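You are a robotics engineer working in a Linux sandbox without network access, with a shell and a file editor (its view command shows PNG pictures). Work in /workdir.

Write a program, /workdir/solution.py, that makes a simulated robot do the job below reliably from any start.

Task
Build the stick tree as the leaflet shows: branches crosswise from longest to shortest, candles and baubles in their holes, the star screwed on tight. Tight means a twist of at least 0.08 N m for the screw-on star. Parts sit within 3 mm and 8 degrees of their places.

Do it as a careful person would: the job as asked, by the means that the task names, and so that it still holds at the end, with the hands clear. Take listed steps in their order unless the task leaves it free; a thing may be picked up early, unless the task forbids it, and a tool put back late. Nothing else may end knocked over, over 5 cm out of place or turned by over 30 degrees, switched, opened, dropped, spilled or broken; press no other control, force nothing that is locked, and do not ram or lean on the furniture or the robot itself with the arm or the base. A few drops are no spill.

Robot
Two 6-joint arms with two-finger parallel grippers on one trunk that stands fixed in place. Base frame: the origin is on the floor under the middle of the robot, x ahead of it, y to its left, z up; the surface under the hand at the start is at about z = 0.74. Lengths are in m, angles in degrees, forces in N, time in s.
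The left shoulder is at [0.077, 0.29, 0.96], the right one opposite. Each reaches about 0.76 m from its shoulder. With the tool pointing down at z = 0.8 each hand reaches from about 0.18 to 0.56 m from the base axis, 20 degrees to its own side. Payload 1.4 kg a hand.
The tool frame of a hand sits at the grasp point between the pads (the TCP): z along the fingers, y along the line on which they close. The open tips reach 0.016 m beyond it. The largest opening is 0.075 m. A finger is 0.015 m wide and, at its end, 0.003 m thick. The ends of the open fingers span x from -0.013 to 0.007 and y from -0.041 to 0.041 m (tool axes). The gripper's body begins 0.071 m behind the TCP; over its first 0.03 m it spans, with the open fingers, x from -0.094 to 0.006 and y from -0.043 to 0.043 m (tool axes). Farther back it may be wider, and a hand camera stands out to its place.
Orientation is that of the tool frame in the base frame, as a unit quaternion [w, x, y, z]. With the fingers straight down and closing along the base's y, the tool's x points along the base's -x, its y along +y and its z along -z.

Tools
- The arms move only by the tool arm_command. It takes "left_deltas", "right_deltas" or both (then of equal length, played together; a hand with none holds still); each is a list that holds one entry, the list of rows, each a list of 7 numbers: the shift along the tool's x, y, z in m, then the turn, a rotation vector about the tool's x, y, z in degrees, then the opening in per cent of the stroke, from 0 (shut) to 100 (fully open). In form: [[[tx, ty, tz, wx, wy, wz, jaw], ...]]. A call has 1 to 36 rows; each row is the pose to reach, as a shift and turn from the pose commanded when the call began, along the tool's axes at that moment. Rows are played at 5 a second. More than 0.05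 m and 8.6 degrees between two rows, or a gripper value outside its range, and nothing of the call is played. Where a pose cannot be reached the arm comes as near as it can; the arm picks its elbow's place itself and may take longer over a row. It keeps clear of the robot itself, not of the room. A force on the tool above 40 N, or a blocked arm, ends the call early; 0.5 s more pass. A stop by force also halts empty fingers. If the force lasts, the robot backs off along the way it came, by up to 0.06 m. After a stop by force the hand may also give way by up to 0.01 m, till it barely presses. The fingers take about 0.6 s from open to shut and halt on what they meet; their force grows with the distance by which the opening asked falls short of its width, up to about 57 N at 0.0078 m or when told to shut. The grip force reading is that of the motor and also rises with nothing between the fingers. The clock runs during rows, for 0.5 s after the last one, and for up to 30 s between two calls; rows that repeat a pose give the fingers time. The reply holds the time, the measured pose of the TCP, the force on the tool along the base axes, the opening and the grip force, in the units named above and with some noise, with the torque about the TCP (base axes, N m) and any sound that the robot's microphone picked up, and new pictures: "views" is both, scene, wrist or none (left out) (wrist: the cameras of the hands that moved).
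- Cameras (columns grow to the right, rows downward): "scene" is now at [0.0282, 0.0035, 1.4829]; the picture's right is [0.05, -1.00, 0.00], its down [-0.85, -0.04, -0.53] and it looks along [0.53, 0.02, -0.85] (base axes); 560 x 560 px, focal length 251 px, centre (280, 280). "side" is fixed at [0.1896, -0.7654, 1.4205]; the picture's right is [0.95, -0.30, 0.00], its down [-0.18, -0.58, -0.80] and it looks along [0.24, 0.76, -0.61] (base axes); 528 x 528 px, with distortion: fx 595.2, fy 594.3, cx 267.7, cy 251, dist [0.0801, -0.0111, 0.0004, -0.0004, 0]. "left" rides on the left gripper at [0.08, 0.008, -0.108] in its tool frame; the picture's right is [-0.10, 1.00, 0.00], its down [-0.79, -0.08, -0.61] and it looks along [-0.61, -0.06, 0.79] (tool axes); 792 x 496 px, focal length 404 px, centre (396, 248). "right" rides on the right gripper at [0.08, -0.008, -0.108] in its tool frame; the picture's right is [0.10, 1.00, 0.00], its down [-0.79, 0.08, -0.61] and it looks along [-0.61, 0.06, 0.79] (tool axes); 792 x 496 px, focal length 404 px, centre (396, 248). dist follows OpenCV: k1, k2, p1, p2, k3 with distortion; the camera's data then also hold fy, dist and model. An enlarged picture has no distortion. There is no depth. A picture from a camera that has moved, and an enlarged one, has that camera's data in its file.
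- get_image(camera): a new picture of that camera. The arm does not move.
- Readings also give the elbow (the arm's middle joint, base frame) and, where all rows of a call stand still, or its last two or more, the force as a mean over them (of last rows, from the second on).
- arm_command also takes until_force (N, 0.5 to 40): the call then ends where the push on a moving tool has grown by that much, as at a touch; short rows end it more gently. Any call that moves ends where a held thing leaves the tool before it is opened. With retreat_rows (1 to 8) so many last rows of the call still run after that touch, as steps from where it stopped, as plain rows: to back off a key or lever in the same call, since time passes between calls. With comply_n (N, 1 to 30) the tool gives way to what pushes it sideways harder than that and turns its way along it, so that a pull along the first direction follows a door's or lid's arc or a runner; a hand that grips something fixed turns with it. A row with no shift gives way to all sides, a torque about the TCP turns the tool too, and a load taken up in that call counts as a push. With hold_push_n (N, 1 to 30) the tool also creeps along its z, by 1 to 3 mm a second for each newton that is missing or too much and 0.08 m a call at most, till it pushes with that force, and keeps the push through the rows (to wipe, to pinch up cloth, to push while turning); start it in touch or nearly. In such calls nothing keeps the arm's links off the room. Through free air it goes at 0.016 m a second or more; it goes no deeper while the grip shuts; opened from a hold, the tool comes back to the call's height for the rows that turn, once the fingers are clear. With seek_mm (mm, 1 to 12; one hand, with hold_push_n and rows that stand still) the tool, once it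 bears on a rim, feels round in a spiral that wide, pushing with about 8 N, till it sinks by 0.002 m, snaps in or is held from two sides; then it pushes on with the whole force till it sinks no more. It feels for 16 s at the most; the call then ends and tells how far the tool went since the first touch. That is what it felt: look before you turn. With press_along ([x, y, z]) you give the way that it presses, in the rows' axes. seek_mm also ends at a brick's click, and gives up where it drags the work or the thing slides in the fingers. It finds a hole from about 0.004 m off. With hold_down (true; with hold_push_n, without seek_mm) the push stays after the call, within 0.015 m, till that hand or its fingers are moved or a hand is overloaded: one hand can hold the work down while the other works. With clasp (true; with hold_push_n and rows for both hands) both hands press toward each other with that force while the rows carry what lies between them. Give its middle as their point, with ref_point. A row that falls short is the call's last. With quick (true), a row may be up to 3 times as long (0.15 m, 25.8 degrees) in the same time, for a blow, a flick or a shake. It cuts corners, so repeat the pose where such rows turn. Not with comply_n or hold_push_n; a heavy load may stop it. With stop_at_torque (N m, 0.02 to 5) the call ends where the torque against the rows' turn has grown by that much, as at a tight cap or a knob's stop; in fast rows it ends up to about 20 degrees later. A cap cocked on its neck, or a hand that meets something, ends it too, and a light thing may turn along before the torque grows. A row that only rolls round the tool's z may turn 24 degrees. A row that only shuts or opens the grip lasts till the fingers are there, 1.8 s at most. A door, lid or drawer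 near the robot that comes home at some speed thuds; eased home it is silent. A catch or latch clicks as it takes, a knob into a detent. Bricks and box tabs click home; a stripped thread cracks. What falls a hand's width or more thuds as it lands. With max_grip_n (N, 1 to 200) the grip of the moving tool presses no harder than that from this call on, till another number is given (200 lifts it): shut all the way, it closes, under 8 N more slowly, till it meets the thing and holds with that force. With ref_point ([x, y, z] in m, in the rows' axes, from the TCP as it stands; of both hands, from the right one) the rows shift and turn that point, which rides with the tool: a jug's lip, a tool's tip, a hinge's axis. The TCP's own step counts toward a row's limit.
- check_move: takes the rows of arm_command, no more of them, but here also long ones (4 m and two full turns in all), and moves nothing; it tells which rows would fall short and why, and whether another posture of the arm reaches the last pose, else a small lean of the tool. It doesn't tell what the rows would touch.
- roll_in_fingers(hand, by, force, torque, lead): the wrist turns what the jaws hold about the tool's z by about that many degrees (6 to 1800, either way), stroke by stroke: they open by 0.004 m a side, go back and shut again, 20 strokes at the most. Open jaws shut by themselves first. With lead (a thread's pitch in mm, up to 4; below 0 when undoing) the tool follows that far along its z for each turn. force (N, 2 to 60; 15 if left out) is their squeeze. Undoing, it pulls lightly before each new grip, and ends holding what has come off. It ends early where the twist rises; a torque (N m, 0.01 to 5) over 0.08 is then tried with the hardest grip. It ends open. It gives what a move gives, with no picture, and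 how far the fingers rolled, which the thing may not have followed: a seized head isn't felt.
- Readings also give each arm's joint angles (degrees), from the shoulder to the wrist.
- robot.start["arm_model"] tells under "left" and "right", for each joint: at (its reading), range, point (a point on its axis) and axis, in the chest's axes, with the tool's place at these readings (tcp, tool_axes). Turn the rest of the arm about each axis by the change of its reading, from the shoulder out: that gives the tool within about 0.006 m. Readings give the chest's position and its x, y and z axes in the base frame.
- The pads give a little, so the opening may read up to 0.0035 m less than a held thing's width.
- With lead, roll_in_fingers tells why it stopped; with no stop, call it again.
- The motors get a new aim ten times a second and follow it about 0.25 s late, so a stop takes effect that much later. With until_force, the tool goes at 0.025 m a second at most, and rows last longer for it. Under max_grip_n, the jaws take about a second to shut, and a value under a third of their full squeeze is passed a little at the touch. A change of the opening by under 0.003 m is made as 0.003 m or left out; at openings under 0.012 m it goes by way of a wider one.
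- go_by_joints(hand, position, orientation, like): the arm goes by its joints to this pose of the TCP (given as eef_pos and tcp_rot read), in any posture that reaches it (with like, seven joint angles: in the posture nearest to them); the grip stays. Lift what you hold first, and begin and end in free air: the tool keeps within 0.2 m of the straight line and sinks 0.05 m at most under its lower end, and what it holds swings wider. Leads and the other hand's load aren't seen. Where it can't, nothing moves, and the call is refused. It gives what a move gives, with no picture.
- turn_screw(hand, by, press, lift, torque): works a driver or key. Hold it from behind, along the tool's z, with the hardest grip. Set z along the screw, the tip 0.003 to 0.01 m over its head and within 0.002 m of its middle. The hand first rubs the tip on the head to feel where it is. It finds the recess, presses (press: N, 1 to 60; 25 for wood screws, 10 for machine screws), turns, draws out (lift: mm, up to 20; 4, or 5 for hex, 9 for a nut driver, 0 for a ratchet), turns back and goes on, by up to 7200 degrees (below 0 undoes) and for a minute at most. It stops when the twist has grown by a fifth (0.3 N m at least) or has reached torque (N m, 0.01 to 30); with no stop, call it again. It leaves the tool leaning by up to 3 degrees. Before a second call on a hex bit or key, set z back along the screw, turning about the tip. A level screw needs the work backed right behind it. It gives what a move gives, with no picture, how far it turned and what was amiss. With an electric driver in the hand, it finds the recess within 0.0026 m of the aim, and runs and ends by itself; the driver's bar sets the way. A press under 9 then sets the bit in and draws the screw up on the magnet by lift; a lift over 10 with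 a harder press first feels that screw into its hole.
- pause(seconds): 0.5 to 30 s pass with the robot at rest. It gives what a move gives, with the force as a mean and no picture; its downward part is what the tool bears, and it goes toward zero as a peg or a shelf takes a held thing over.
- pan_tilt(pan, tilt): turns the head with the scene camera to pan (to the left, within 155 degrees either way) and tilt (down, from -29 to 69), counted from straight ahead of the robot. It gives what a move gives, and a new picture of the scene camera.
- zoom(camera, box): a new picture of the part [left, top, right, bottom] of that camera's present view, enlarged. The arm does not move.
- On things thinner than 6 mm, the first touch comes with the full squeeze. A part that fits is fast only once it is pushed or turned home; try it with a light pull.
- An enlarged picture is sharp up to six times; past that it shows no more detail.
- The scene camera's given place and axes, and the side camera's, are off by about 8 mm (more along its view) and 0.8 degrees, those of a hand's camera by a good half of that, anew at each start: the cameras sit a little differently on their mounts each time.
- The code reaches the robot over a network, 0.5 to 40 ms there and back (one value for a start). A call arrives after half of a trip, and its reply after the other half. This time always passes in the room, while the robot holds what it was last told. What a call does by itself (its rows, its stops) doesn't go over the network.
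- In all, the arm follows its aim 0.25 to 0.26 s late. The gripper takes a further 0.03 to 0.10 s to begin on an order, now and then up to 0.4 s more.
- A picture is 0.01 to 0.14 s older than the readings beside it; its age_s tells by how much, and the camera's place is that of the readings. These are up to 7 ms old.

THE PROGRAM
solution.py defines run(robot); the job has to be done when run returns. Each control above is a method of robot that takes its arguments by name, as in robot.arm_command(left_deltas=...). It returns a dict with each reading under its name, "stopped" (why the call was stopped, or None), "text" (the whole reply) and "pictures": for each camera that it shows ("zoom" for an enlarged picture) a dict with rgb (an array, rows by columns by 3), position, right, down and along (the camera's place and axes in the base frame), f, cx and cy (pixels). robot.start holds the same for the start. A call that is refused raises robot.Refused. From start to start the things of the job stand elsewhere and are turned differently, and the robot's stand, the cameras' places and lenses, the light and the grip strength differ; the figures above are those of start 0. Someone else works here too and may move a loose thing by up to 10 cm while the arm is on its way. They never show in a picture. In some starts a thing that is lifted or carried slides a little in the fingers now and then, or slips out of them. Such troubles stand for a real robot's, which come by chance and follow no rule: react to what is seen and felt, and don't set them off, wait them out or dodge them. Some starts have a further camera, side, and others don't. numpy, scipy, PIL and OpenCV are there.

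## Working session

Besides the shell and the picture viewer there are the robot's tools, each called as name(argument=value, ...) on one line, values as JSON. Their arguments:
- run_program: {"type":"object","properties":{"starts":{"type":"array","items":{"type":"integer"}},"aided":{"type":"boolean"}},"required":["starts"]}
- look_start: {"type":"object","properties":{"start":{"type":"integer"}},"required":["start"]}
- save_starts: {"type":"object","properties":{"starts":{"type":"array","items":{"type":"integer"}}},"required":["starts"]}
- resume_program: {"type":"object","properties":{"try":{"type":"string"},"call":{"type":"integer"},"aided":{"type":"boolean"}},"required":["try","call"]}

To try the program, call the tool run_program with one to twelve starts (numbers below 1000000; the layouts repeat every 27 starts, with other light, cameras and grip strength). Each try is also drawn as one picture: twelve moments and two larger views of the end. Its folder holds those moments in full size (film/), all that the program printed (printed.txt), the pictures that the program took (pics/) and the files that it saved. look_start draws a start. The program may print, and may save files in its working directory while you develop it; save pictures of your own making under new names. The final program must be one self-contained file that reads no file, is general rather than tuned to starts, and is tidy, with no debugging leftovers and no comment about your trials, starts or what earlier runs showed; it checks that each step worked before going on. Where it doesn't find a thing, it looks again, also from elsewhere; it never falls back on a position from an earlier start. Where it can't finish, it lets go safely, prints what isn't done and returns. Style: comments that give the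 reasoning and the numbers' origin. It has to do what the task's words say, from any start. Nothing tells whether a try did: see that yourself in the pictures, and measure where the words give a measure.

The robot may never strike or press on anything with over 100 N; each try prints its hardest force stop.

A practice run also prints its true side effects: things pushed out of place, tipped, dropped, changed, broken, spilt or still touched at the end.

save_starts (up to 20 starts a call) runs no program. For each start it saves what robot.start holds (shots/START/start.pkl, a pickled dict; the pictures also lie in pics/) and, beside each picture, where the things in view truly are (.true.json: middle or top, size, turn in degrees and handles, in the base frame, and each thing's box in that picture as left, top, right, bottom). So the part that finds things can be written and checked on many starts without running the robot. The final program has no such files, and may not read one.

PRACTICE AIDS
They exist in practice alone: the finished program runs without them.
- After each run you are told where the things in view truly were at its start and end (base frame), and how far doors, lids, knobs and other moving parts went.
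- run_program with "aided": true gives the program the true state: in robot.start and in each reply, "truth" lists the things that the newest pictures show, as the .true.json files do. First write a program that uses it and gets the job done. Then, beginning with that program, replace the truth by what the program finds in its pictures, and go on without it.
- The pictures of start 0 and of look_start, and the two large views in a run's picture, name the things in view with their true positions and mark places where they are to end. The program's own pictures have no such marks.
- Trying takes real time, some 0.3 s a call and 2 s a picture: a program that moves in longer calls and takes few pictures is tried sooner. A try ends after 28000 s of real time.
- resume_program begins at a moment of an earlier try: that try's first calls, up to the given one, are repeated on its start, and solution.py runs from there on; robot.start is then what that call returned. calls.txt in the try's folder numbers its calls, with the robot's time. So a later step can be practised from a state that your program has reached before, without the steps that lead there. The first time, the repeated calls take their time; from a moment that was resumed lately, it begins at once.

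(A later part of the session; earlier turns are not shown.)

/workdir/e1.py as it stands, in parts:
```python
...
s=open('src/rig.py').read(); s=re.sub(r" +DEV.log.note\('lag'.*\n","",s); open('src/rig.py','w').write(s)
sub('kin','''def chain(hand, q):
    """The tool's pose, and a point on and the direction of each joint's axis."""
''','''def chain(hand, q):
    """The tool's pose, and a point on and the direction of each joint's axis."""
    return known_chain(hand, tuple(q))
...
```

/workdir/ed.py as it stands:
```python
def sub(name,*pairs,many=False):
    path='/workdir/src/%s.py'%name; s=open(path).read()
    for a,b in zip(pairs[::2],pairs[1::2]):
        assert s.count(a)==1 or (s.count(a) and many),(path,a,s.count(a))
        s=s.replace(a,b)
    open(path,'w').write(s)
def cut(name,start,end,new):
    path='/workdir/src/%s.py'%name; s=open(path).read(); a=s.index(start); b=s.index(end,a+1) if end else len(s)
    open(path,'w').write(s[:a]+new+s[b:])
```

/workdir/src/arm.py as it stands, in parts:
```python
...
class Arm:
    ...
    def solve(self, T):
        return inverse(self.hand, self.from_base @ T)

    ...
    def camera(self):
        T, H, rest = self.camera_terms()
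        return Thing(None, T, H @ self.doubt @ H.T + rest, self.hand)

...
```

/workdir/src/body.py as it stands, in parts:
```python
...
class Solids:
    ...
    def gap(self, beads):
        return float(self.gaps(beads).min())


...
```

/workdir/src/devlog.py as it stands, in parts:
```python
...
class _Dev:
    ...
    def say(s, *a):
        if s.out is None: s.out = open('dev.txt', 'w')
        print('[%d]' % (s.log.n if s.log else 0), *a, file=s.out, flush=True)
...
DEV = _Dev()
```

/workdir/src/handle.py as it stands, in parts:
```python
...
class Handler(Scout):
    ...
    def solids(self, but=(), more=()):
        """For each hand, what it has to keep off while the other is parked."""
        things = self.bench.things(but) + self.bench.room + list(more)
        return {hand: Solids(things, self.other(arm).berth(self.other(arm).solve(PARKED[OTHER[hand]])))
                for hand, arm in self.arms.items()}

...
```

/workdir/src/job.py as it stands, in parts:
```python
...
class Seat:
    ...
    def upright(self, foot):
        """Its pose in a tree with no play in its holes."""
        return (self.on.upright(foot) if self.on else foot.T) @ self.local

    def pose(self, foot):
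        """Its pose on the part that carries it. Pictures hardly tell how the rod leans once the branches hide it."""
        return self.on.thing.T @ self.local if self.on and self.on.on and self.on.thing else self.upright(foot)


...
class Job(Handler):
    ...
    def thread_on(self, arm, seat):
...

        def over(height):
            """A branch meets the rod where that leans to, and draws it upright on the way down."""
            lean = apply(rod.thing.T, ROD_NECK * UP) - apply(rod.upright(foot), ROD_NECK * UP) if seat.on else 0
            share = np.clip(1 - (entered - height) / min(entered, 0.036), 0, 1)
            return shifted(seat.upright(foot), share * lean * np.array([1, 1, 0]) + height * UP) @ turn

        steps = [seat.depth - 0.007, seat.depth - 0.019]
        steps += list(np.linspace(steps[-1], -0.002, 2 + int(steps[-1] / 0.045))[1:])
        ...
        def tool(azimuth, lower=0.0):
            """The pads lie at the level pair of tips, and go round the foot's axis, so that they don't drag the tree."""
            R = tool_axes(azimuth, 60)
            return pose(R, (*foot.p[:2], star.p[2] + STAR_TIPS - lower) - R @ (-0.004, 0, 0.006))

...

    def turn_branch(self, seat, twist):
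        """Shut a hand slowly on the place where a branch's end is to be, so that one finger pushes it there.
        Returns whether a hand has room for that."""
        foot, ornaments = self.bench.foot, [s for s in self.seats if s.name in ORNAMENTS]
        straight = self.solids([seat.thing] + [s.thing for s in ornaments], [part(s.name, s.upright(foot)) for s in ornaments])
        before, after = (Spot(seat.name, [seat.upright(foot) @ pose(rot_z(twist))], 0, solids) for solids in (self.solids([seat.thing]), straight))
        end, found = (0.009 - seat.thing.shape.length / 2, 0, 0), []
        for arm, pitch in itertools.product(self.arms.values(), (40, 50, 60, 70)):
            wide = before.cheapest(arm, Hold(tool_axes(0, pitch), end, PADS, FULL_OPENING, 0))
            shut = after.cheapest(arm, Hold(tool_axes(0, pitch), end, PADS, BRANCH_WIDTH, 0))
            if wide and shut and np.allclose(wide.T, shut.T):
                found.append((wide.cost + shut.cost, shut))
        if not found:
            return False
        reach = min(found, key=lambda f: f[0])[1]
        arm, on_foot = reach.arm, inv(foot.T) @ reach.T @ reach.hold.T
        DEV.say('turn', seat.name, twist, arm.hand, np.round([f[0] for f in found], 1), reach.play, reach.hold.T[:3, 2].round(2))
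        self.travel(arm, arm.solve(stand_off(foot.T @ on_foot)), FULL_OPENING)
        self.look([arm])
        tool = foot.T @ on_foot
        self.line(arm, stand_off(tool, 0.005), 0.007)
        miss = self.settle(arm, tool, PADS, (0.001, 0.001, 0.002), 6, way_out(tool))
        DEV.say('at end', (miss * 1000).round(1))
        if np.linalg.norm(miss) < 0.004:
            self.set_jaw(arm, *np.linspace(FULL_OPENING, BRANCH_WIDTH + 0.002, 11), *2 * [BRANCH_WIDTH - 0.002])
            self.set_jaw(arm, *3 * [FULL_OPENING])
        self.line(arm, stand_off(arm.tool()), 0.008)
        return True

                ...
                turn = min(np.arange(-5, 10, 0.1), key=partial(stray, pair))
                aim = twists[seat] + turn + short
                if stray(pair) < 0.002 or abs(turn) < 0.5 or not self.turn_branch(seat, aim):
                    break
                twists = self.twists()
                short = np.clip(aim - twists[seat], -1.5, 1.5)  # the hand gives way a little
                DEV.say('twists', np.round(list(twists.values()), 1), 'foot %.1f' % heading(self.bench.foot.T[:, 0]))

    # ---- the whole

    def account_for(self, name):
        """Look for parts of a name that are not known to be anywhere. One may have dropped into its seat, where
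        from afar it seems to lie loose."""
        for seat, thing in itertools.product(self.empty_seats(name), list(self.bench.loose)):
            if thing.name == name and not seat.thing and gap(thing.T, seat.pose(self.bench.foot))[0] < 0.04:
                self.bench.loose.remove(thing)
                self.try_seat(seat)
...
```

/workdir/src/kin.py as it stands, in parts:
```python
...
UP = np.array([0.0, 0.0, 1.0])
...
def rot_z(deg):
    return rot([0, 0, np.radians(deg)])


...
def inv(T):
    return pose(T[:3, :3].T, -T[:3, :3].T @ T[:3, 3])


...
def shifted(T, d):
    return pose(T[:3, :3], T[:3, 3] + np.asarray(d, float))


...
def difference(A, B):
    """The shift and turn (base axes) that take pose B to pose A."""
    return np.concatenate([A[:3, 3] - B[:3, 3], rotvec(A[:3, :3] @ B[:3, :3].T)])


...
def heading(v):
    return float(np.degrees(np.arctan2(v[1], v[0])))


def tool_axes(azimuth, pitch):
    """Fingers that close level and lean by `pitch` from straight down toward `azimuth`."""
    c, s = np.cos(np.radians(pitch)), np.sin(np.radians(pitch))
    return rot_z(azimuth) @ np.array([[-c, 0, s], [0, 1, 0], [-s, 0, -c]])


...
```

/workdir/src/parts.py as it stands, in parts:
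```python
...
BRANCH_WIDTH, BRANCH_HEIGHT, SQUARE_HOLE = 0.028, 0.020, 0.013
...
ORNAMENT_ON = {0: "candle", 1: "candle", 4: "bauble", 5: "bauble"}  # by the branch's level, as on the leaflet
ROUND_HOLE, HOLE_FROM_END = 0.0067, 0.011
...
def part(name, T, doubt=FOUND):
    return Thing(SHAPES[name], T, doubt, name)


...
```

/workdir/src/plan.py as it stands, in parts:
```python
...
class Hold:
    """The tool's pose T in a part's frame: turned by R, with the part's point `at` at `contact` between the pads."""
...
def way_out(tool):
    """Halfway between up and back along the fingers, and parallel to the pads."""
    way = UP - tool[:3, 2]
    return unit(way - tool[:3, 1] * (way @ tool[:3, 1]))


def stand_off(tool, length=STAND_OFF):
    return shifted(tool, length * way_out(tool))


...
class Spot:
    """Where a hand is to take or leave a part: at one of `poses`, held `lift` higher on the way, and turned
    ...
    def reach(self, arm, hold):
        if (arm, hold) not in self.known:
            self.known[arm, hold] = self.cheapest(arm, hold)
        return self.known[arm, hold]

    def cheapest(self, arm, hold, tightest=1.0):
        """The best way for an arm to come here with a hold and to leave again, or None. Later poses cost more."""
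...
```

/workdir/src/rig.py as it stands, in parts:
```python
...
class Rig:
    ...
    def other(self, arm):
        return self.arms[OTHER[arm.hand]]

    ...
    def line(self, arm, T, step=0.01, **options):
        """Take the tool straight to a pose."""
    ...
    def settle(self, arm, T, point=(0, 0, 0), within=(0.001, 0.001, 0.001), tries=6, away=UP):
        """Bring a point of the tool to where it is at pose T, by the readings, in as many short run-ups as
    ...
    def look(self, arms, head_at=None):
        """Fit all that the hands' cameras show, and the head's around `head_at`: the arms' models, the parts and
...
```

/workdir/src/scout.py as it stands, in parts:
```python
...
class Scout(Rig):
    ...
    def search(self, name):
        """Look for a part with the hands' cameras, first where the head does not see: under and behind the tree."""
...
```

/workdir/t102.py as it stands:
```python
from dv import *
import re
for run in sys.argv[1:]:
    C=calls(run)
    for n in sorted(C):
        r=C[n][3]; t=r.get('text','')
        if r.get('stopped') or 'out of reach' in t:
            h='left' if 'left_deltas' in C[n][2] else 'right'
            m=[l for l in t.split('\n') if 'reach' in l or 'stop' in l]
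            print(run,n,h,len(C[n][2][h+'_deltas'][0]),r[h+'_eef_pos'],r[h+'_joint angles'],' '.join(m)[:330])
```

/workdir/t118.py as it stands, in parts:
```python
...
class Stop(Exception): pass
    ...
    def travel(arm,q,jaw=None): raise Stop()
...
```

View /workdir/tmp/a.png

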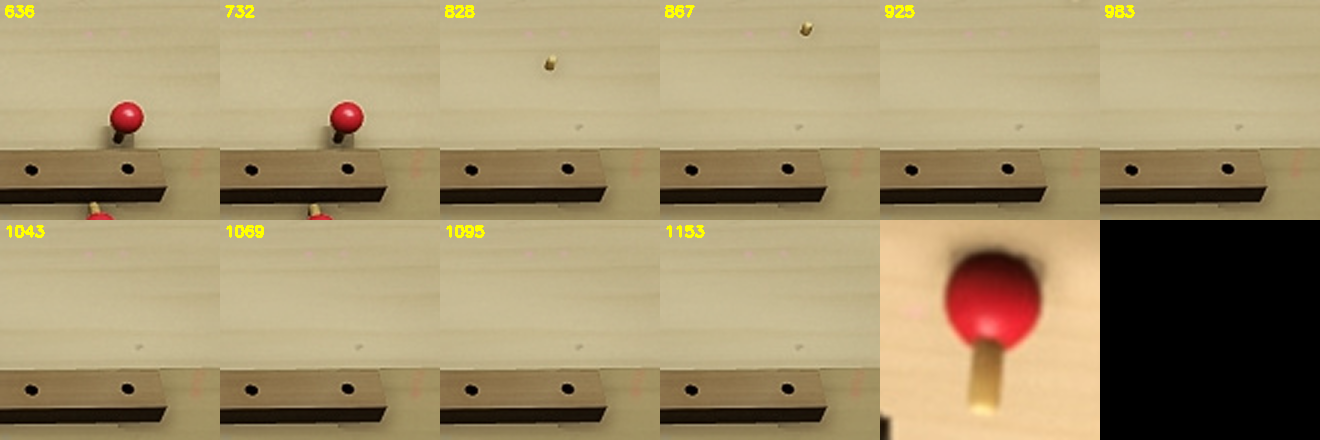

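```bash
cd /workdir
cat > t124.py <<'E'
import glob,re
from collections import Counter
H=Counter()
for d in sorted(glob.glob('runs/029*')+glob.glob('runs/03*')):
    cur=[];name=None;prev=''
    for l in open(d+'/dev.txt'):
        w=l.split()
        if len(w)<2: continue
        if w[1]=='carried': cur=[];name=w[2]
        if w[1]=='fetch': seat=w[3]
        if w[1]=='tip':
            t=[float(x) for x in re.search(r'tip \[(.*?)\]',l).group(1).split()]
            if prev=='tip': cur[-1].append(t)
            else: cur.append([t])
        if w[1] in('left','put','TROUBLE') and cur:
            H[name,len(cur),w[1]=='TROUBLE']+=1
            if len(cur)>2 or w[1]=='TROUBLE': print(d[5:],w[0],name,seat,[tuple(c[0][:2]) for c in cur],' '.join(w[1:8]) if w[1]=='TROUBLE' else '')
            cur=[]
        if w[1] in('tip','line'): prev=w[1]
print(sorted(H.items()))
E
python t124.py; python t102.py $(ls runs | grep ^031) 2>&1 | cut -c1-200 | tail -8
```

```text
029_start47 [629] bauble 14 [(0.5, -0.5), (0.6, 0.6), (0.2, -0.0), (0.6, 0.3), (0.2, -0.2), (-0.0, -0.6)] TROUBLE the bauble does not find its
029_start47 [746] bauble 14 [(0.7, 0.7), (0.7, -0.0), (0.7, -1.0), (0.7, -0.8), (1.2, -0.8), (1.0, -0.8)] TROUBLE the bauble does not find its
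030_start43 [567] candle 12 [(1.5, 1.2), (1.6, -0.4), (1.3, -0.2), (0.8, -0.9), (1.1, -0.3), (-1.1, 0.3)] 
030_start49 [552] candle 12 [(-0.2, -1.3), (1.5, -0.4), (0.5, 0.2), (-0.7, 0.2)] 
031_start63 [628] bauble 15 [(1.9, 0.5), (1.5, 0.1), (0.3, -0.3)] 
031_start63 [661] bauble 13 [(-4.3, -0.6)] TROUBLE the bauble has slid in the
031_start70 [629] bauble 13 [(-0.6, -1.1), (0.3, -0.2), (-0.1, -0.9), (0.2, -0.3), (0.3, -0.9), (-1.4, -2.3)] TROUBLE the bauble does not find its
031_start70 [725] bauble 13 [(-0.4, 0.2), (0.3, -0.4), (4.7, 2.0)] TROUBLE a straight way is out of
[(('bauble', 1, False), 143), (('bauble', 1, True), 1), (('bauble', 2, False), 11), (('bauble', 3, False), 1), (('bauble', 3, True), 1), (('bauble', 6, True), 3), (('candle', 1, False), 123), (('candle', 2, False), 17), (('candle', 4, False), 1), (('candle', 6, False), 1), (('star', 1, False), 29), (('star', 2, False), 2)]
031_start39 699 right 22 [0.4896, -0.2059, 0.8357] [11.8, 29.0, 0.0, 103.6, 20.5, 85.4, -12.3] stopped in row 9 (right hand): the held thing left the tool; the commanded pose is now the measured one
```

```bash
cd /workdir; for s in 39 55 58 59 67 75; do echo "== $s"; grep -E "twists|\] turn " runs/031_start$s/dev.txt | cut -c1-100; done; cat src/plan.py
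```

```text
== 39
[1021] twists [-4.4 -5.2 -5.7 -5.8 -6.5 -6.  -7.1 -7. ]
[1021] turn branch 1 0.36299609664751564 right [2.7 3.7 7.2 2.7 3.6 6.9] 0.008 [ 0.77  0.   -0.64]
[1033] twists [ 1.7 -2.3 -2.7 -3.1 -3.5 -3.9 -3.8 -3.4] foot -1.5
[1033] turn branch 2 0.46917454611386455 left [5.1 5.2] 0.008 [ 0.64  0.   -0.77]
[1044] twists [ 1.6 -0.3 -1.5 -2.  -2.4 -2.7 -2.7 -3.6] foot -1.4
[1044] turn branch 2 1.5691745461138429 left [5.1 5.1] 0.008 [ 0.64  0.   -0.77]
[1054] twists [ 1.6  0.9 -1.  -1.5 -1.8 -2.1 -2.1 -2.7] foot -1.3
== 55
[1071] twists [-4.4 -5.1 -5.4 -5.8 -6.2 -6.3 -6.5 -7.6]
[1071] turn branch 1 0.3124412201225262 right [2.7 3.7 7.1 2.7 3.6 6.9] 0.008 [ 0.77  0.   -0.64]
[1080] twists [ 0.3 -2.8 -3.2 -3.5 -3.9 -3.6 -4.2 -4.3] foot -0.5
[1080] turn branch 1 1.5124412201225041 left [3.  3.8 7.  3.  3.8 7. ] 0.008 [ 0.77  0.   -0.64]
[1089] twists [ 1.9 -2.1 -2.6 -2.8 -3.1 -3.3 -3.6 -3.6] foot -0.6
[1089] turn branch 2 0.39323214508292326 right [4.3 4.3] 0.008 [ 0.64  0.   -0.77]
[1098] twists [ 1.8 -0.3 -1.6 -1.9 -2.2 -2.2 -2.6 -2.7] foot -0.5
[1098] turn branch 2 1.393232145082902 right [4.6 4.5] 0.008 [ 0.64  0.   -0.77]
[1107] twists [ 2.   1.9 -0.3 -0.8 -1.1 -1.1 -1.5 -1.3] foot -0.6
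[1107] turn branch 2 0.593232145082887 right [4.2 4.2] 0.008 [ 0.64  0.   -0.77]
[1117] twists [ 1.9 -0.  -1.3 -1.7 -2.  -1.9 -2.5 -2.5] foot -0.5
[1117] turn branch 2 1.3932321450828664 right [4.6 4.5] 0.008 [ 0.64  0.   -0.77]
[1126] twists [ 2.   1.5 -0.4 -1.  -1.2 -1.2 -1.6 -1.2] foot -0.6
[1126] turn branch 2 0.8932321450828504 right [4.3 4.3] 0.008 [ 0.64  0.   -0.77]
[1135] twists [ 1.9  0.3 -0.9 -1.4 -1.7 -1.7 -2.2 -1.7] foot -0.5
== 58
[951] twists [-3.4 -3.6 -3.8 -4.1 -4.5 -4.4 -4.6 -4.5]
[951] turn branch 1 0.14072973676546585 right [2.9 3.9 7.8 2.5 3.2 5.7] 0.008 [ 0.77  0.   -0.64]
[960] twists [ 0.2 -1.8 -2.1 -2.3 -2.6 -2.6 -2.8 -2.7] foot -1.1
[960] turn branch 1 0.8407297367654456 right [2.9 3.9 7.6 4.7 2.7 3.3 5.8] 0.008 [ 0.77  0.   -0.64]
[970] twists [ 0.8 -1.6 -1.9 -2.1 -2.4 -2.4 -2.5 -2.5] foot -1.1
[970] turn branch 2 0.29935342814184396 left [5.2 5.7] 0.008 [ 0.64  0.   -0.77]
[983] twists [ 0.8  1.  -0.7 -0.9 -1.2 -1.2 -1.5 -1.4] foot -1.1
== 59
[879] twists [-3.8 -5.1 -5.3 -5.7 -5.9 -6.1 -6.2 -6.4]
[879] turn branch 1 0.6384138137561197 right [2.9 4.  8.7 2.5 3.1 5.4] 0.008 [ 0.77  0.   -0.64]
[890] twists [ 0.9 -2.8 -3.  -3.4 -3.6 -3.7 -3.9 -4. ] foot -1.6
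[890] turn branch 1 1.4384138137560991 right [3.1 4.  8.2 5.  2.7 3.3 5.5] 0.008 [ 0.77  0.   -0.64]
[899] twists [ 1.8 -2.3 -2.6 -2.9 -3.2 -3.3 -3.4 -3.5] foot -1.6
[899] turn branch 5 0.02051726715815594 right [4.3 2.8 3.7 6.5 2.7 2.4 2.8 3.8] 0.008 [ 0.77  0.   -
[909] twists [ 1.8 -2.4 -2.7 -3.  -0.7 -1.8 -2.  -2. ] foot -1.6
== 67
[915] twists [-4.1 -4.9 -5.2 -5.7 -5.8 -5.9 -6.4 -6.7]
[915] turn branch 1 0.408820819193938 left [2.6 3.5 6.9 2.7 3.6 7. ] 0.008 [ 0.77  0.   -0.64]
[924] twists [ 0.2 -2.6 -3.1 -3.3 -3.6 -4.  -4.2 -4.6] foot -0.2
[924] turn branch 1 1.5088208191939163 left [2.9 3.7 6.7 2.9 3.8 7.1] 0.008 [ 0.77  0.   -0.64]
[933] twists [ 2.  -1.6 -2.  -2.2 -2.6 -2.9 -3.1 -3.3] foot -0.4
[933] turn branch 5 0.14488707710683935 left [3.5 2.6 3.3 5.3 3.1 2.6 3.3 5.1] 0.008 [ 0.77  0.   -0
[942] twists [ 2.  -1.6 -2.1 -2.2  1.  -0.9 -1.2 -1.3] foot -0.4
== 75
[923] twists [-2.7 -3.5 -4.2 -4.7 -4.9 -5.9 -5.  -5.2]
[923] turn branch 1 0.3899779532199412 left [2.4 2.9 4.7 3.1 4.7] 0.008 [ 0.77  0.   -0.64]
[934] twists [ 0.4 -2.1 -2.8 -3.3 -3.6 -3.7 -3.6 -3.6] foot -1.5
[934] turn branch 1 1.089977953219921 left [2.5 2.9 4.6 3.2 5. ] 0.008 [ 0.77  0.   -0.64]
[943] twists [ 1.7 -1.6 -2.3 -2.8 -3.  -3.1 -3.1 -3.1] foot -1.5
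[943] turn branch 5 0.04179409501279441 left [3.4 2.4 2.7 3.4 3.2 2.9 3.9 7.1] 0.008 [ 0.77  0.   -0
[952] twists [ 1.7 -1.6 -2.3 -2.6  0.5 -1.1 -1.1 -1. ] foot -1.5
# ---------------------------------------------------------------- choosing how to hold a part

STAND_OFF = 0.045  # a hand comes in and leaves over this length
PADS = np.array([0, 0, 0.008])  # the middle of the pads, in the tool's frame
MEASURED = 2.0  # a hold that has been measured may be this much tighter than one that is only planned


class Hold:
    """The tool's pose T in a part's frame: turned by R, with the part's point `at` at `contact` between the pads."""

    def __init__(self, R, at, contact, width, cost, steady=True):
        self.T, self.width, self.cost, self.steady = pose(R, np.subtract(at, R @ contact)), width, cost, steady


def down_to(R, at, floor, up):
    """Where `at` lies between the pads when the fingertips are 3 mm above `floor`, measured along `up`."""
    lowest = (FINGER[:, :3] * (1, 0, 1) @ (R.T @ up) - FINGER[:, 3]).min()
    return R.T @ up * (np.dot(at, up) - floor - 0.003 + lowest)


def all_holds(name):
    """The holds for a part. Fingers that lean by some 40 degrees reach both the table and the tree, and their
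    camera sees the hole, so other leans cost more; those near 90 are for setting up a part that lies."""
    if name == "rod":
        for pitch, height in itertools.product((55, 65, 75, 85, 95, 110), (0.075, 0.1, 0.125)):
            for flip in (0, 180) if pitch > 80 else (0,):
                yield Hold(tool_axes(0, pitch) @ rot_z(flip), height * UP, (-0.002, 0, 0.004 if pitch < 70 else 0.011),
                           ROD_WIDTH, abs(pitch - 55) / 30 + 10 * height)
    elif name == "candle":
        for pitch, height in itertools.product((0, 15, 30, 40, 50, 56, 62, 70, 80, 90, 110), (0.036, 0.045)):
            for flip in (0, 180) if pitch > 80 else (0,):
                deep = 0.007 if pitch < 60 and height < 0.04 else 0.012
                yield Hold(tool_axes(0, pitch) @ rot_z(flip), height * UP, (-0.002, 0, deep),
                           CANDLE_WIDTH, (abs(pitch - 40) / 25) ** 1.5 + 100 * (height - 0.036))
    elif name == "bauble":
        middle, width, corner = BALL_CENTRE * UP, 2 * BALL_RADIUS, (0.0005, 0, 0.012)
        for pitch, roll in itertools.product((-48, -30, -15, 0, 15, 30, 40, 50, 60, 70, 85, 100, 115, 128), (0, 20, -20, 40, -40)):
            cost = (abs(pitch - 40) / 35) ** 1.5 + abs(roll) / 15
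            for flip in (0, 180) if 65 < pitch < 110 and not roll else (0,):
                yield Hold(tool_axes(0, pitch) @ rot_z(roll + flip), middle, (-0.0015, 0, 0.0105 if pitch < 55 else 0.0115), width, cost)
            if 15 < pitch < 70 and not roll:  # a ball that sits on a rack leaves room only for the fingertips' corners
                yield Hold(tool_axes(0, pitch), middle, corner, width, cost + 1)
            if pitch < 0 and abs(roll) < 30:  # under the robot's stand the pads reach just past its middle
                yield Hold(tool_axes(0, pitch) @ rot_z(roll), middle, (0.0045, 0, 0.0125), width, cost + 2)
        # Behind the tree the hand has to lean out sideways. Up to 42 degrees the stem passes the lower fingertip.
        for pitch, roll in itertools.product((25, 33, 40), (60, -60, 75, -75, 90, -90)):
            yield Hold(tool_axes(0, pitch) @ rot_z(roll), middle, corner, width, 2.5)
    elif name == "star":
        # It is taken across two tips. Only the level pair serves on the tree; the others are for moving it.
        pitches = 30, 40, 50, 60, 70, 80, 90, 105, 120, 135, 143, 150
        for pitch, turn, flip in itertools.product(pitches, (0, 72, -72, 144, -144), (0, 180)):
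            about = rot([0, np.radians(turn), 0])
            R = about @ tool_axes(90, pitch) @ rot_z(flip)
            at = STAR_CENTRE * UP + about[:, 2] * STAR_OUTER * math.sin(math.pi / 10)
            up = R.T @ (0, -1, 0)
            x = -0.002 - 0.005 * up[0]  # toward the fingertip's lower corner
            z = (down_to(R, at, -STAR_THICKNESS / 2, R @ up) @ up - x * up[0]) / up[2]
            if z < 0.016:
                yield Hold(R, at, (x, 0, z), STAR_SPAN, abs(pitch - 70) / 30 + 2 * (turn != 0))
    else:
        # It is held off its middle, as the gripper's body has to pass the rod. It may lie on its side, or so
        # close to the board's edge that only its upper half can be taken.
        ways = ((0, BRANCH_WIDTH, BRANCH_HEIGHT / 2, 0), (0, BRANCH_WIDTH, BRANCH_HEIGHT / 2 - BOARD_HEIGHT + 0.001, 1.5),
                (90, BRANCH_HEIGHT, BRANCH_WIDTH / 2, 3), (-90, BRANCH_HEIGHT, BRANCH_WIDTH / 2, 3))
        offs = [off for off in (-0.06, -0.025, 0, 0.012, 0.022, 0.035, 0.05, 0.062, 0.075, 0.088) if abs(off) < SHAPES[name].length / 2 - 0.012]
        for pitch, off, (roll, width, down, cost) in itertools.product((-30, -15, 0, 15, 22, 28, 35, 42, 50), offs, ways):
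            turn = rot([np.radians(roll), 0, 0])
            R, at = turn @ tool_axes(0, pitch), np.array([-off, 0, 0])
            contact = down_to(R, at, -down, turn[:, 2]) + R.T @ (0.006 * math.sin(np.radians(pitch)), 0, 0)
            yield Hold(R, at, contact, width, cost + abs(pitch - 38) / 30 + 15 * abs(off - 0.03))
        # Beside the robot's body the hand has to lean sideways. It then holds by the edges, which will do for
        # moving the branch away. The fingertips reach `deep` beyond its top edge.
        leans = np.radians((8, -8, 15, -15, 22, -22, 28, -28))
        for pitch, off, lean, deep in itertools.product((0, 15, 30), offs[1:7], leans, (0.0055, 0.0085)):
            turn, s, c = rot([lean, 0, 0]), abs(math.sin(lean)), math.cos(lean)
            R, at, edge = turn @ tool_axes(0, pitch), np.array([-off, 0, 0]), (BRANCH_HEIGHT * c - BRANCH_WIDTH * s) / 2
            yield Hold(R, at, down_to(R, at, edge - deep - 0.003, turn[:, 2]), BRANCH_WIDTH * c + BRANCH_HEIGHT * s,
                       2 + 6 * s + 0.01 / deep + 30 * abs(off), False)


@lru_cache(maxsize=None)
def holds(name):
    """The holds in which the part stays clear of the gripper's body, cheapest first."""
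    body = PALM["left"], FINGER[FINGER[:, 2] < -0.04] * (1, 0, 1, 1)
    solids = Solids([part(name, np.eye(4))])
    return sorted((h for h in all_holds(name) if solids.gap(moved_beads(h.T, np.vstack(body))) > 0.008),
                  key=lambda h: h.cost)


@lru_cache(maxsize=None)
def twins(name, seated=False):
    """The turns that leave a part as it is. A star that is being seated may face any way."""
    step = 90 if name == "rod" else 5 if name == "candle" and seated else 15 if name in ("candle", "bauble") or seated and name == "star" else 180
    return [pose(rot_z(a)) for a in range(0, 360, step)]


def way_out(tool):
    """Halfway between up and back along the fingers, and parallel to the pads."""
    way = UP - tool[:3, 2]
    return unit(way - tool[:3, 1] * (way @ tool[:3, 1]))


def stand_off(tool, length=STAND_OFF):
    return shifted(tool, length * way_out(tool))


class Reach:
    """An arm at a spot: the part's pose T, how far each finger stands off it when open, and what that costs."""

    def __init__(self, arm, hold, spot, T, play, cost):
        self.arm, self.hold, self.T, self.play, self.cost = arm, hold, T, play, cost
        self.lift, self.swing = spot.lift, spot.swing
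        self.opening = min(FULL_OPENING, hold.width + 2 * max(play, 0.0018))  # the least step of the jaws is 3 mm

    def tools(self):
        """Poses that the tool passes through there."""
        tool = self.T @ self.hold.T
        return ([stand_off(tool)] + [shifted(tool, h * UP) for h in np.arange(0, self.lift + 0.03, 0.02)] +
                [self.T @ pose(rot_z(-a)) @ self.hold.T for a in range(15, self.swing + 1, 15)])


def tightness(solids, beads, tool):
    """Below 1 where there is room: the fingertips need 1.3 mm, and what is farther from them more, up to 10 mm."""
    need = np.minimum(0.0008 + 0.035 * np.linalg.norm(beads[:, :3] - tool[:3, 3], axis=1), 0.01)
    return float((need / np.maximum(solids.gaps(beads), 1e-6)).max())


class Spot:
    """Where a hand is to take or leave a part: at one of `poses`, held `lift` higher on the way, and turned
    there clockwise by `swing` degrees."""

    def __init__(self, name, poses, lift, solids, seated=False, swing=0):
        self.name, self.lift, self.solids, self.seated, self.swing, self.known = name, lift, solids, seated, swing, {}
        self.poses = [(T @ turn, i) for i, T in enumerate(poses) for turn in twins(name, seated)
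                      if not lift or solids["left"].gap(moved_beads(shifted(T @ turn, lift * UP), SHAPES[name].beads)) > 0.001]

    def reach(self, arm, hold):
        if (arm, hold) not in self.known:
            self.known[arm, hold] = self.cheapest(arm, hold)
        return self.known[arm, hold]

    def cheapest(self, arm, hold, tightest=1.0):
        """The best way for an arm to come here with a hold and to leave again, or None. Later poses cost more."""
        options, solids, best = [], self.solids[arm.hand], None
        eye = arm.mount[:3, 3]
        # A stem within 30 degrees of the hand's line of sight is hidden by its ball, and can't be aimed.
        if self.seated and (not hold.steady or self.name == "bauble" and hold.T[2, :3] @ unit(eye - PADS) > 0.866):
            return None
        for T, rank in self.poses:
            tool = T @ hold.T
            qs = [arm.solve(tool) if tool[2, 2] < 0.2 else None]
            if arm.room(qs[0]) > 3:
                qs += [arm.solve(stand_off(tool)), arm.solve(shifted(tool, self.lift * UP))]
                qs += [arm.solve(T @ pose(rot_z(-a)) @ hold.T) for a in range(30, self.swing + 1, 30)]
                room = min(map(arm.room, qs))
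                # With the elbow nearly straight or the wrist bent far to a side, small moves need large turns.
                if room > 3:
                    clumsy = (28 / elbow_bend(qs[0])) ** 2 + 0.3 / math.cos(max(abs(qs[0][4]), abs(qs[-1][4]))) ** 2
                    options.append((6 / room + 2 * max(0, 4 - room) + clumsy + 0.5 * rank, T, tool, qs))
        for cost, T, tool, qs in sorted(options, key=lambda o: o[0]):
            blind = solids.gap(specks(np.linspace(apply(tool, PADS), apply(stand_off(tool), eye), 16)[2:])) < 0.004
            cost, whole = cost + 4 * blind, None
            for play in (0.0006, 0.002, 0.004, 0.008):
                carried = hand_beads(arm.hand, min(FULL_OPENING, hold.width + 2 * play))
                tight = tightness(solids, moved_beads(tool, carried), tool)
                if tight > tightest or best and cost + 0.25 + 3 * max(tight, whole or 0) ** 2 > best.cost - 0.1:
                    break
                whole = whole or max(tightness(solids, arm.beads(q, carried), arm.tool(q))
                                     for q in qs + [(qs[0] + qs[1]) / 2, (qs[0] + qs[2]) / 2])
                total = cost + 0.002 / max(play, 0.001) + 3 * max(tight, whole) ** 2
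                if whole < tightest and (best is None or total < best.cost):
                    best = Reach(arm, hold, self, T, play, total)
        return best


def best_move(arms, *spots, limit=20.0):
    """The cheapest arm and hold that serve at all the spots: its cost and a Reach for each spot, or None."""
    best = None
    for hold, arm in itertools.product(holds(spots[0].name), arms):
        cost, found = hold.cost, []
        for spot in spots:
            # No spot costs less than 0.7, which saves trying most holds.
            reach = spot.reach(arm, hold) if cost + 0.7 * (len(spots) - len(found)) < limit else None
            if reach is None:
                break
            found.append(reach)
            cost += reach.cost
        if len(found) == len(spots) and cost < limit:
            best, limit = (cost, *found), cost
    return best
```

```bash
cd /workdir; cat src/rig.py; cat src/head.py build.py b.sh
```

```text
# ---------------------------------------------------------------- moving and looking


# How far a held part may lie from where it was last seen, in the tool's axes: the pads keep it centred and aligned.
GRIPPED = ((0.0015, 0.0005, 0.0015), (1, 2, 1))
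SLIDING = ((0.005, 0.0005, 0.005), (1.5, 5, 1.5))
ROLLING = ((0.005, 0.002, 0.005), 5)
ROUGH = 0.003  # an arm's model that is less sure than this needs a wide search in the picture


class Trouble(Exception):
    """A step did not go as it was planned."""


def in_axes(R, covariance):
    """A covariance of shift and turn, turned by R."""
    M = np.kron(np.eye(2), R)
    return M @ doubt_matrix(covariance) @ M.T


class Rig:
    """The robot, with what is known of its arms and of the table."""

    def __init__(self, robot):
        self.robot = robot
        self.arms = {hand: Arm(hand, robot.start) for hand in HANDS}
        self.rng = np.random.default_rng(1)
        self.bench = self.head = self.head_lens = self.views = None

    def other(self, arm):
        return self.arms[OTHER[arm.hand]]

    def note(self, reply, moved=None, path=()):
        for arm in self.arms.values():
            if arm.hand + "_eef_pos" in reply:
                arm.moved(list(path) if arm is moved else [], read_angles(reply, arm.hand))
                arm.opening = max(0.0, reply[arm.hand + "_gripper_width"])
        return reply

    def anchor(self, arm, aim):
        """Rows count from the commanded pose, which only this call sets outright."""
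        T = forward(arm.hand, np.clip(aim, JOINT_LOW + 0.01, JOINT_HIGH - 0.01))
        x, y, z, w = Rotation.from_matrix(T[:3, :3]).as_quat().tolist()
        self.note(self.robot.go_by_joints(hand=arm.hand, position=T[:3, 3].tolist(), orientation=[w, x, y, z]))
        arm.aim, arm.adrift = inverse(arm.hand, T), False

    def play(self, arm, aims, jaw=None, **options):
        """Command these motor angles, a row each."""
        arm.jaw = arm.jaw if jaw is None else min(jaw, FULL_OPENING)
        rows, last = [], arm.aim
        for aim in aims:
            if (spare := arm.spare(aim)) < 0:  # a command leads the arm, and may come too close to the body
                aim = aim - spare * np.linalg.pinv(jacobian(arm.hand, aim), 0.01)[:, 0]
            aim = np.clip(aim, JOINT_LOW + 0.003, JOINT_HIGH - 0.003)
            far, turn = gap(forward(arm.hand, last), forward(arm.hand, aim))
            n = 1 + int(max(far / 0.047, turn / 8.0))  # under the limits for a row
            rows += [last + (aim - last) * (i + 1) / n for i in range(n)]
            last = aim
        for chunk in (rows[i:i + 36] for i in range(0, len(rows), 36)):
            back, deltas, path = inv(forward(arm.hand, arm.aim)), [], [arm.read]
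            down, up = (arm.lead(going, chunk[-1]) for going in (-1, 1))
            for aim in chunk:
                D = back @ forward(arm.hand, aim)
                deltas.append([*D[:3, 3].tolist(), *np.degrees(rotvec(D[:3, :3])).tolist(), 100 * arm.jaw / FULL_OPENING])
                path.append(np.clip(path[-1], aim - up, aim - down))
            reply = self.robot.arm_command(**{arm.hand + "_deltas": [deltas]}, **options)
            # Over a long way the rows tell best how a joint came to rest; over a short one the readings do.
            path = np.where(np.ptp(path, axis=0) > 0.02, np.array(path) - path[-1] + read_angles(reply, arm.hand), arm.read)
            self.note(reply, arm, path)
            arm.body_margin += 0.003 * ("robot's body" in reply["text"])
            arm.aim = chunk[-1]
            self.check(reply)
        return reply

    def check(self, reply):
        """A call that ends early leaves both arms commanded to about where they are."""
        cut_short = reply["stopped"] or "out of reach" in reply["text"]
        for arm in self.arms.values() if cut_short else ():
            arm.aim, arm.adrift = arm.read.copy(), True
        for arm in self.arms.values():
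            if arm.held and arm.opening < 0.003:  # no part is thinner than its stem, 6 mm
                name, arm.held = arm.held.name, None
                raise Trouble(f"the {name} slipped out of the fingers")
        if cut_short:
            raise Trouble(reply["stopped"] or "an arm fell short")

    def glide(self, arm, path, free=True, push=0.0, **options):
        """Follow true joint angles, a row each, with the command leading each joint by its lag. The wrist is slow
        and needs two more rows at the end. A move that is `free` of all touch shows how large the lags are.
        The tool bears down with `push` newtons."""
        start, *path = map(arm.motors, [arm.q] + path)
        turning, going, aims, steps = start, np.zeros(6), [], np.diff([start] + path, axis=0)
        for q, step in zip(path, steps):
            way = np.sign(q - turning) * (abs(q - turning) > 0.002)
            going = np.where(way != 0, way, going)
            turning = np.where((q - turning) * going > 0, q, turning)
            aims.append(q - arm.model[LASH] * np.where(going != 0, going, arm.lash) + arm.lead(going, q, step)
                        - push * jacobian(arm.hand, q)[2] / STIFFNESS)
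        reply = self.play(arm, aims + 2 * aims[-1:], **options)
        if free:
            # A joint that had hardly any way to go at the end may not have moved at all.
            run_up = ((path[-1] - np.array([start] + path)[-5:]) * going).max(0)
            going = going * (run_up > 1.5 * np.sqrt(np.diag(arm.scatter(arm.read))))
            arm.lash = np.where(going != 0, going, arm.lash)
            arm.learn_lag(going, abs(arm.read - start).max(), steps[-1])
        return reply

    def obstacles(self, arm, but=()):
        return Solids(self.bench.things(but) + self.bench.room, self.other(arm).beads())

    def travel(self, arm, goal, jaw=None):
        """Go through free air to true joint angles, the slower the closer things are."""
        solids = Solids(self.bench.things() + self.bench.room + [self.bench.carpet], self.other(arm).berth())
        carried = arm.carried(None if jaw is None else max(jaw, arm.opening))
        way = None
        for margin, tries in () if goal is None else ((0.022, 120), (0.01, 300), (0.004, 600)):
            way = way or find_way(arm, carried, goal, solids, margin + arm.unsure, tries, self.rng)
        if way is None:
            raise Trouble(f"no free way for the {arm.hand} arm")
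        path, step = [], 0.008
        for a, b in zip(way, way[1:]):
            s = 0.0
            while s < 1:
                beads = arm.beads(a + s * (b - a), carried)
                rate = max(100 * np.linalg.norm(arm.beads(a + (s + 0.01) * (b - a), carried) - beads, axis=1).max(), 1e-6)
                step = min(0.045, step + 0.015, 0.006 + 0.6 * max(solids.gap(beads), 0), 0.01 + 0.5 * (1 - s) * rate)
                s = min(1.0, s + step / rate)
                path.append(a + s * (b - a))
        self.glide(arm, path, jaw=jaw)
        DEV.say('travel', arm.hand, len(path), 'rows, miss', (difference(arm.tool(), arm.tool(goal))[:3] * 1000).round(1), np.degrees(arm.q - goal).round(2), arm.held and arm.held.name)

    def line(self, arm, T, step=0.01, **options):
        """Take the tool straight to a pose."""
        start = arm.tool()
        far, turn = gap(start, T)
        n = 1 + int(max(far, turn / 400) / step)
        path = [arm.solve_near(blend(start, T, (i + 1) / n)) for i in range(n)]
        if min(arm.room(q) for q in path) < -5:
            raise Trouble(f"a straight way is out of the {arm.hand} arm's reach")
        return self.glide(arm, path, **options)

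    def run_up(self, arm, q, away=UP):
        """A small step back from joint angles q, toward `away`, from which every joint has a way to go.

        Each command lands with a scatter that the joints share. It cancels at the tool only if all of them
        move; with one of them stuck, the others put the tool some millimetres off."""
        J = jacobian(arm.hand, q)
        steps = np.random.default_rng(0).normal(size=(3000, 6)) * (1, 1, 1, 2, 2, 2) + (*away, 0, 0, 0)
        backs = steps @ np.linalg.pinv(J, 0.01).T
        backs *= (2.2 * np.sqrt(np.diag(arm.scatter(q))) / abs(backs)).max(1, keepdims=True)
        steps = backs @ J.T
        along = np.maximum(steps[:, :3] @ away, 0.001)
        aside = np.linalg.norm(steps[:, :3] - along[:, None] * away, axis=1)
        return backs[np.argmin(aside + 0.25 * along + 0.05 * np.linalg.norm(steps[:, 3:], axis=1))]

    def settle(self, arm, T, point=(0, 0, 0), within=(0.001, 0.001, 0.001), tries=6, away=UP):
        """Bring a point of the tool to where it is at pose T, by the readings, in as many short run-ups as
        it takes. Returns what is still missing."""
        q = arm.solve_near(T, point)
        if arm.room(q) < -5:
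            raise Trouble(f"a pose is out of the {arm.hand} arm's reach")
        back = q + self.run_up(arm, q, away)
        for attempt in range(tries + 1):
            miss = apply(T, point) - apply(arm.tool(), point)
            DEV.say('   settle', (miss * 1000).round(1), 'back', (difference(arm.tool(back), T)[:3] * 1000).round(1) if not attempt else '')
            blocked = attempt > 0 and miss @ away < -0.008
            if attempt == tries or blocked or (abs(miss) < within).all() and gap(arm.tool(q), arm.tool())[1] < 1.2:
                return miss
            self.glide(arm, [back, back, q])

    def set_jaw(self, arm, *openings, **options):
        """Take the jaws through these openings, a row each."""
        rows = [[0, 0, 0, 0, 0, 0, 100 * min(1.0, max(0.0, opening / FULL_OPENING))] for opening in openings]
        arm.jaw = rows[-1][6] / 100 * FULL_OPENING
        self.check(self.note(self.robot.arm_command(**{arm.hand + "_deltas": [rows]}, **options)))

    def covers(self, cameras=None):
        """What hides things: the robot and the leaflet. An arm goes along with its camera, if that is among `cameras`."""
        covers = self.bench.room[1:]
        for arm in self.arms.values():
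            beads, camera = arm.beads(carried=arm.carried(held=False)), (cameras or {}).get(arm.hand)
            covers.append(Cover(moved_beads(camera.T @ inv(arm.tool() @ arm.mount), beads) if camera else beads, 0.002, camera))
        return covers

    def hand_picture(self, arm):
        picture = self.robot.get_image(camera=arm.hand)["pictures"][arm.hand]
        arm.moved([], nearest_angles(arm.hand, told_pose(picture) @ inv(arm.told_mount), arm.read))
        return picture

    def head_view(self, points, size=None):
        """An enlarged picture from the head that holds the points, stitched from several if need be."""
        f, centre, width = self.head_lens
        local = apply(inv(self.head.T), points)
        uv = centre + f * local[:, :2] / local[:, 2:]
        size = size or int(np.clip(np.ptp(uv, axis=0).max(), width / 6 + 1, width))
        edges = []
        for low, high in zip(np.clip(uv.min(0), 0, width), np.clip(uv.max(0), 0, width)):
            n = max(1, int(np.ceil((high - low - 12) / (size - 10))))
            starts = np.linspace(low, high - size, n) if n > 1 else np.array([(low + high - size) / 2])
            edges.append(np.clip(starts, 0, width - size).astype(int).tolist())
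        pictures = [self.robot.zoom(camera="scene", box=[x, y, x + size, y + size])["pictures"]["zoom"]
                    for x, y in itertools.product(*edges)]
        return View(stitched(pictures), self.head)

    def find_held(self, arm, views, others):
        """A part may have slid between the pads, and pivoted about the line on which they close; a ball may also
        have swung sideways. Another pose than the known one has to explain some edge points more."""
        tool, views, ball = arm.tool(), [view.fixed() for view in views], arm.held.name == "bauble"
        about = apply(arm.grip, BALL_CENTRE * UP) if ball else 0.008 * UP

        def tried(grip, doubt, search, cost):
            guess = Thing(arm.held.shape, tool @ grip, in_axes(tool[:3, :3], doubt))
            traces = fit([(view, guess) for view in views], others, search, (3, 2, 1.2), 5)
            return sum(t.weight.sum() for t in traces) * (agreement(traces) - 0.3) - cost, agreement(traces), guess.T

        def promise(turn):
            guess = Thing(arm.held.shape, tool @ turned(arm.grip, turn, about))
            traces = [Trace(view, guess, others, 3 + view.pixels(0.006, guess.p), 5) for view in views]
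            return sum(t.weight.sum() * (t.best_shift(2)[1] - 0.2) for t in traces if t.n) - 3 * np.linalg.norm(turn)

        found = [tried(arm.grip, GRIPPED, 0, 0)]
        if found[0][1] < 0.82:
            turns = np.radians(list(itertools.product((0, 11, -11, 22, -22) if ball else (0,), (0, 7, -7, 15, -15, 25, -25, 40, -40), (0,))))
            found += [tried(turned(arm.grip, turn, about), ROLLING if ball else SLIDING, 0.008, 2 + 5 * np.linalg.norm(turn))
                      for turn in sorted(turns, key=promise)[-4:]]
        best = max(found, key=lambda f: f[0])
        DEV.say('   held', arm.held.name, np.round([f[:2] for f in found], 2).tolist(), (difference(inv(tool) @ best[2], arm.grip) * 1000).round(1))
        return best[2]

    def find_camera(self, arm, picture):
        """Fit an arm's model to a picture while it is still rough, from several starts within its doubt."""
        found = []
        for attempt in range(8):
            camera = arm.camera()
            camera.T = displaced(camera.T, self.rng.multivariate_normal(np.zeros(6), camera.doubt) * (attempt > 0))
            view, things = View(picture, camera), [t.copy(t.doubt) for t in self.bench.things()]
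            traces = fit([(view, t) for t in things if view.shows(t)], self.covers({arm.hand: camera}), None, (5, 4, 2, 1.2))
            found.append((agreement(traces), camera))
            if found[-1][0] > 0.85:
                break
        score, camera = max(found, key=lambda f: f[0])
        DEV.say('   camera', arm.hand, np.round([f[0] for f in found], 2), 'unsure %.1f' % (1000 * arm.unsure))
        if score > 0.7:
            arm.learn(camera)

    def look(self, arms, head_at=None):
        """Fit all that the hands' cameras show, and the head's around `head_at`: the arms' models, the parts and
        what is held are brought up to date. Returns whether the pictures agreed well enough for that."""
        pictures = [self.hand_picture(arm) for arm in arms]
        for arm, picture in zip(arms, pictures):
            if arm.unsure > ROUGH:
                self.find_camera(arm, picture)
        cameras = {hand: arm.camera() for hand, arm in self.arms.items()}
        views = [View(picture, cameras[arm.hand]) for arm, picture in zip(arms, pictures)]
        if head_at is not None:
            views.append(self.head_view(head_at + 0.1 * np.array([(0, -1, 0.3), (0, 1, -1)])))
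        self.views, holders = views, [arm for arm in self.arms.values() if arm.held]
        covers = self.covers(cameras)
        for arm in holders:
            arm.held.T = self.find_held(arm, views, self.bench.things() + covers)
            arm.held.carrier, arm.held.doubt = cameras[arm.hand], in_axes(arm.tool()[:3, :3], GRIPPED)
        things = self.bench.things() + [arm.held for arm in holders]
        before = [t.T for t in things]
        pairs = [(view, t) for view in views for t in things if view.shows(t)]
        traces = fit(pairs, things + covers, None, (3, 1.8, 1.2))
        lost = [arm for arm, view in zip(arms, views)
                if agreement([t for t in traces if t.view is view]) < (0.7 if arm.unsure > ROUGH else 0.5)]
        for arm in lost:
            arm.doubt = arm.doubt + 0.01 * MODEL_DOUBT * (arm.unsure < 2 * ROUGH)
        trusted = not lost
        for thing, T in zip(things, before):
            own = [t for t in traces if t.thing is thing]
            thing.seen, thing.score = sum(t.n for t in own), agreement(own)
            if thing.carrier is None and thing.doubt is not None:
                if surprise(thing, T) > 25:
                    thing.score = 0.0
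                if trusted and showed(thing):
                    thing.doubt = thing.covariance + doubt_matrix(FLAT_DRIFT if thing is self.bench.foot else DRIFT)
                    self.bench.keep_up(thing)
                else:
                    thing.T = T
        for arm in holders:
            if arm.held.score > 0.4:
                arm.grip = arm.mount @ inv(cameras[arm.hand].T) @ arm.held.T
            arm.held.carrier = None
        for arm in arms if trusted else ():
            if hasattr(cameras[arm.hand], "covariance"):
                arm.learn(cameras[arm.hand])
        for view, thing in pairs if trusted else ():
            if thing.found_from is not None and (undecided(thing) or thing.score < 0.8) and gap(view.camera.T, thing.T)[0] < 0.4:
                self.bench.weigh_postures(view.fixed(), thing, covers + [arm.held for arm in holders])
        DEV.look(self, views, traces)
        return trusted
import copy
import itertools
import math
from collections import Counter
from contextlib import suppress
from functools import cached_property, lru_cache, partial

import cv2
import numpy as np
from scipy import ndimage, optimize
from scipy.spatial import ConvexHull
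from scipy.spatial.distance import cdist
from scipy.spatial.transform import Rotation

import sys
parts=sys.argv[1:]
open('solution.py','w').write('\n\n'.join(open('src/%s.py'%p).read().strip('\n')+'\n' for p in parts))
import py_compile; py_compile.compile('solution.py',doraise=True)
python build.py head kin shapes fit parts body survey eye arm rig plan scout handle job devlog "$@"
```

```bash
cd /workdir; export OMP_NUM_THREADS=1; python - <<'E'
from ed import *
cut('job','    def turn_branch(self','    # ---- the whole','''    def plan_push(self, seat, twist, aim):
        """Two Reaches with the shut fingers at the side of a branch's end: 6 mm short of it at its present twist,
        and touching it at the twist `aim`; or None."""
        foot, ornaments = self.bench.foot, [s for s in self.seats if s.on is seat]
        way, lever = np.sign(aim - twist), seat.thing.shape.length / 2 - HOLE_FROM_END
        start, end = (seat.upright(foot) @ pose(rot_z(a)) for a in (twist - way * np.degrees(0.006 / lever), aim))
        spots = (Spot(seat.name, [start], 0, self.solids()),
                 Spot(seat.name, [end], 0, self.solids([s.thing for s in [seat] + ornaments], [part(s.name, end @ s.local) for s in ornaments])))
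        found = []
        for arm, pitch, aside in itertools.product(self.arms.values(), (55, 70), (0, -20, 20)):
            hold = Hold(tool_axes(90 * way + aside, pitch), (lever, -way * BRANCH_WIDTH / 2, 0), FINGER_NAIL, 0, 0)
            before, after = (spot.cheapest(arm, hold) for spot in spots)
            if before and after and gap(before.T, after.T)[1] < 90:
                found.append((before.cost + after.cost + abs(aside) / 20, (before, after)))
        return min(found, key=lambda f: f[0])[1] if found else None

    def push(self, before, after):
        """Push a part of the tree from one Reach to the other."""
        arm, foot = before.arm, self.bench.foot
        start, end = (inv(foot.T) @ reach.T @ reach.hold.T for reach in (before, after))
        DEV.say('push', arm.hand, before.cost, after.cost, (foot.T @ end)[:3, 2:].T.round(3).tolist())
        self.travel(arm, arm.solve(stand_off(foot.T @ start)), 0)
        self.look([arm])
        self.line(arm, foot.T @ start, 0.007)
        miss = self.settle(arm, foot.T @ start, FINGER_NAIL, (0.002,) * 3, 4, way_out(foot.T @ start))
        if np.linalg.norm(miss) < 0.005:
            self.line(arm, foot.T @ end, 0.002, free=False)
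            DEV.say('pushed', (miss * 1000).round(1), (difference(arm.tool(), foot.T @ end) * 1000).round(1))
            self.line(arm, foot.T @ start, 0.004, free=False)
        self.line(arm, stand_off(arm.tool()), 0.008)

    def straighten(self, tries):
        """Tightening drags the branches round by the play of the square holes, some 6 degrees. Where ornaments are
        over 1.7 mm out of line, their branch is pushed back, the lowest first, as it takes the upper ones part way along."""
        twists = self.twists()
        DEV.say('twists', np.round(list(twists.values()), 1))
        for seat in (self.seats[1 + level] for level in ORNAMENT_ON):
            beyond = 0.0
            for _ in range(tries):
                way, stray = -np.sign(twists[seat]), abs(np.radians(twists[seat])) * (seat.thing.shape.length / 2 - HOLE_FROM_END)
                reaches = stray > 0.0017 and self.plan_push(seat, twists[seat], way * beyond)
                if not reaches:
                    break
                self.push(*reaches)
                twists = self.twists()
                beyond = np.clip(beyond - 0.7 * way * twists[seat], -0.7, 2)  # the hand gives way a little
                DEV.say('twists', np.round(list(twists.values()), 1), 'foot %.1f' % heading(self.bench.foot.T[:, 0]), seat.name)

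''')
sub('plan','''MEASURED = 2.0''','''FINGER_NAIL = np.array([-0.008, 0, 0.016])  # the corner of the fingertips that leads when they lean forward
MEASURED = 2.0''')
sub('handle','''        def over(height):
            return carrier.T @ local @ pose(None, height * UP) @ turn

        for attempt in range(6):
''','''        def over(height):
            return shifted(carrier.T @ local @ pose(None, height * UP) @ turn, sight @ (0.0015 * along, 0.0015 * across, 0))

        # After two misses it feels round, first along the watching camera's line of sight, where the pictures tell least.
        sight = rot_z(heading(seat[:3, 3] - eyes[0][-1].camera().p))
        for along, across in (0, 0), (0, 0), (1, 0), (-1, 0), (0, 0.7), (0, -0.7), (2, 0), (-2, 0):
''')
E
grep -n "ORNAMENT_ON =" src/*.py; cat t118.py; ls runs/031_start59/*.pkl | tail -4
```

```text
src/parts.py:7:ORNAMENT_ON = {0: "candle", 1: "candle", 4: "bauble", 5: "bauble"}  # by the branch's level, as on the leaflet
from sim2 import *
class Stop(Exception): pass
for s in (0,3,5,6,18,19,23,26):
    job=Dry(pickle.load(open(f'shots/{s}/start.pkl','rb')),layout(s,np.random.default_rng(0))); job.bench.loose=[]
    for seat in job.seats: job.take_in(seat,part(seat.name,seat.pose(job.bench.foot)),seat.pose(job.bench.foot))
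    def travel(arm,q,jaw=None): raise Stop()
    job.travel=travel; print(s,job.bench.foot.p)
    for k,tw in ((1,-6),(2,-1.5),(5,-2.5),(6,-2.5)):
        for seat in job.seats[1:9]: seat.thing.T=seat.upright(job.bench.foot)@pose(rot_z(tw if job.seats.index(seat)>=k else 0))
        job.touched()
        try: print("   no",k,job.turn_branch(job.seats[k],0.4))
        except Stop: pass
        except Trouble as t: print('   ',t)
runs/031_start59/state_n6_288.pkl
runs/031_start59/state_n7_317.pkl
runs/031_start59/state_n8_345.pkl
runs/031_start59/state_n9_372.pkl
```

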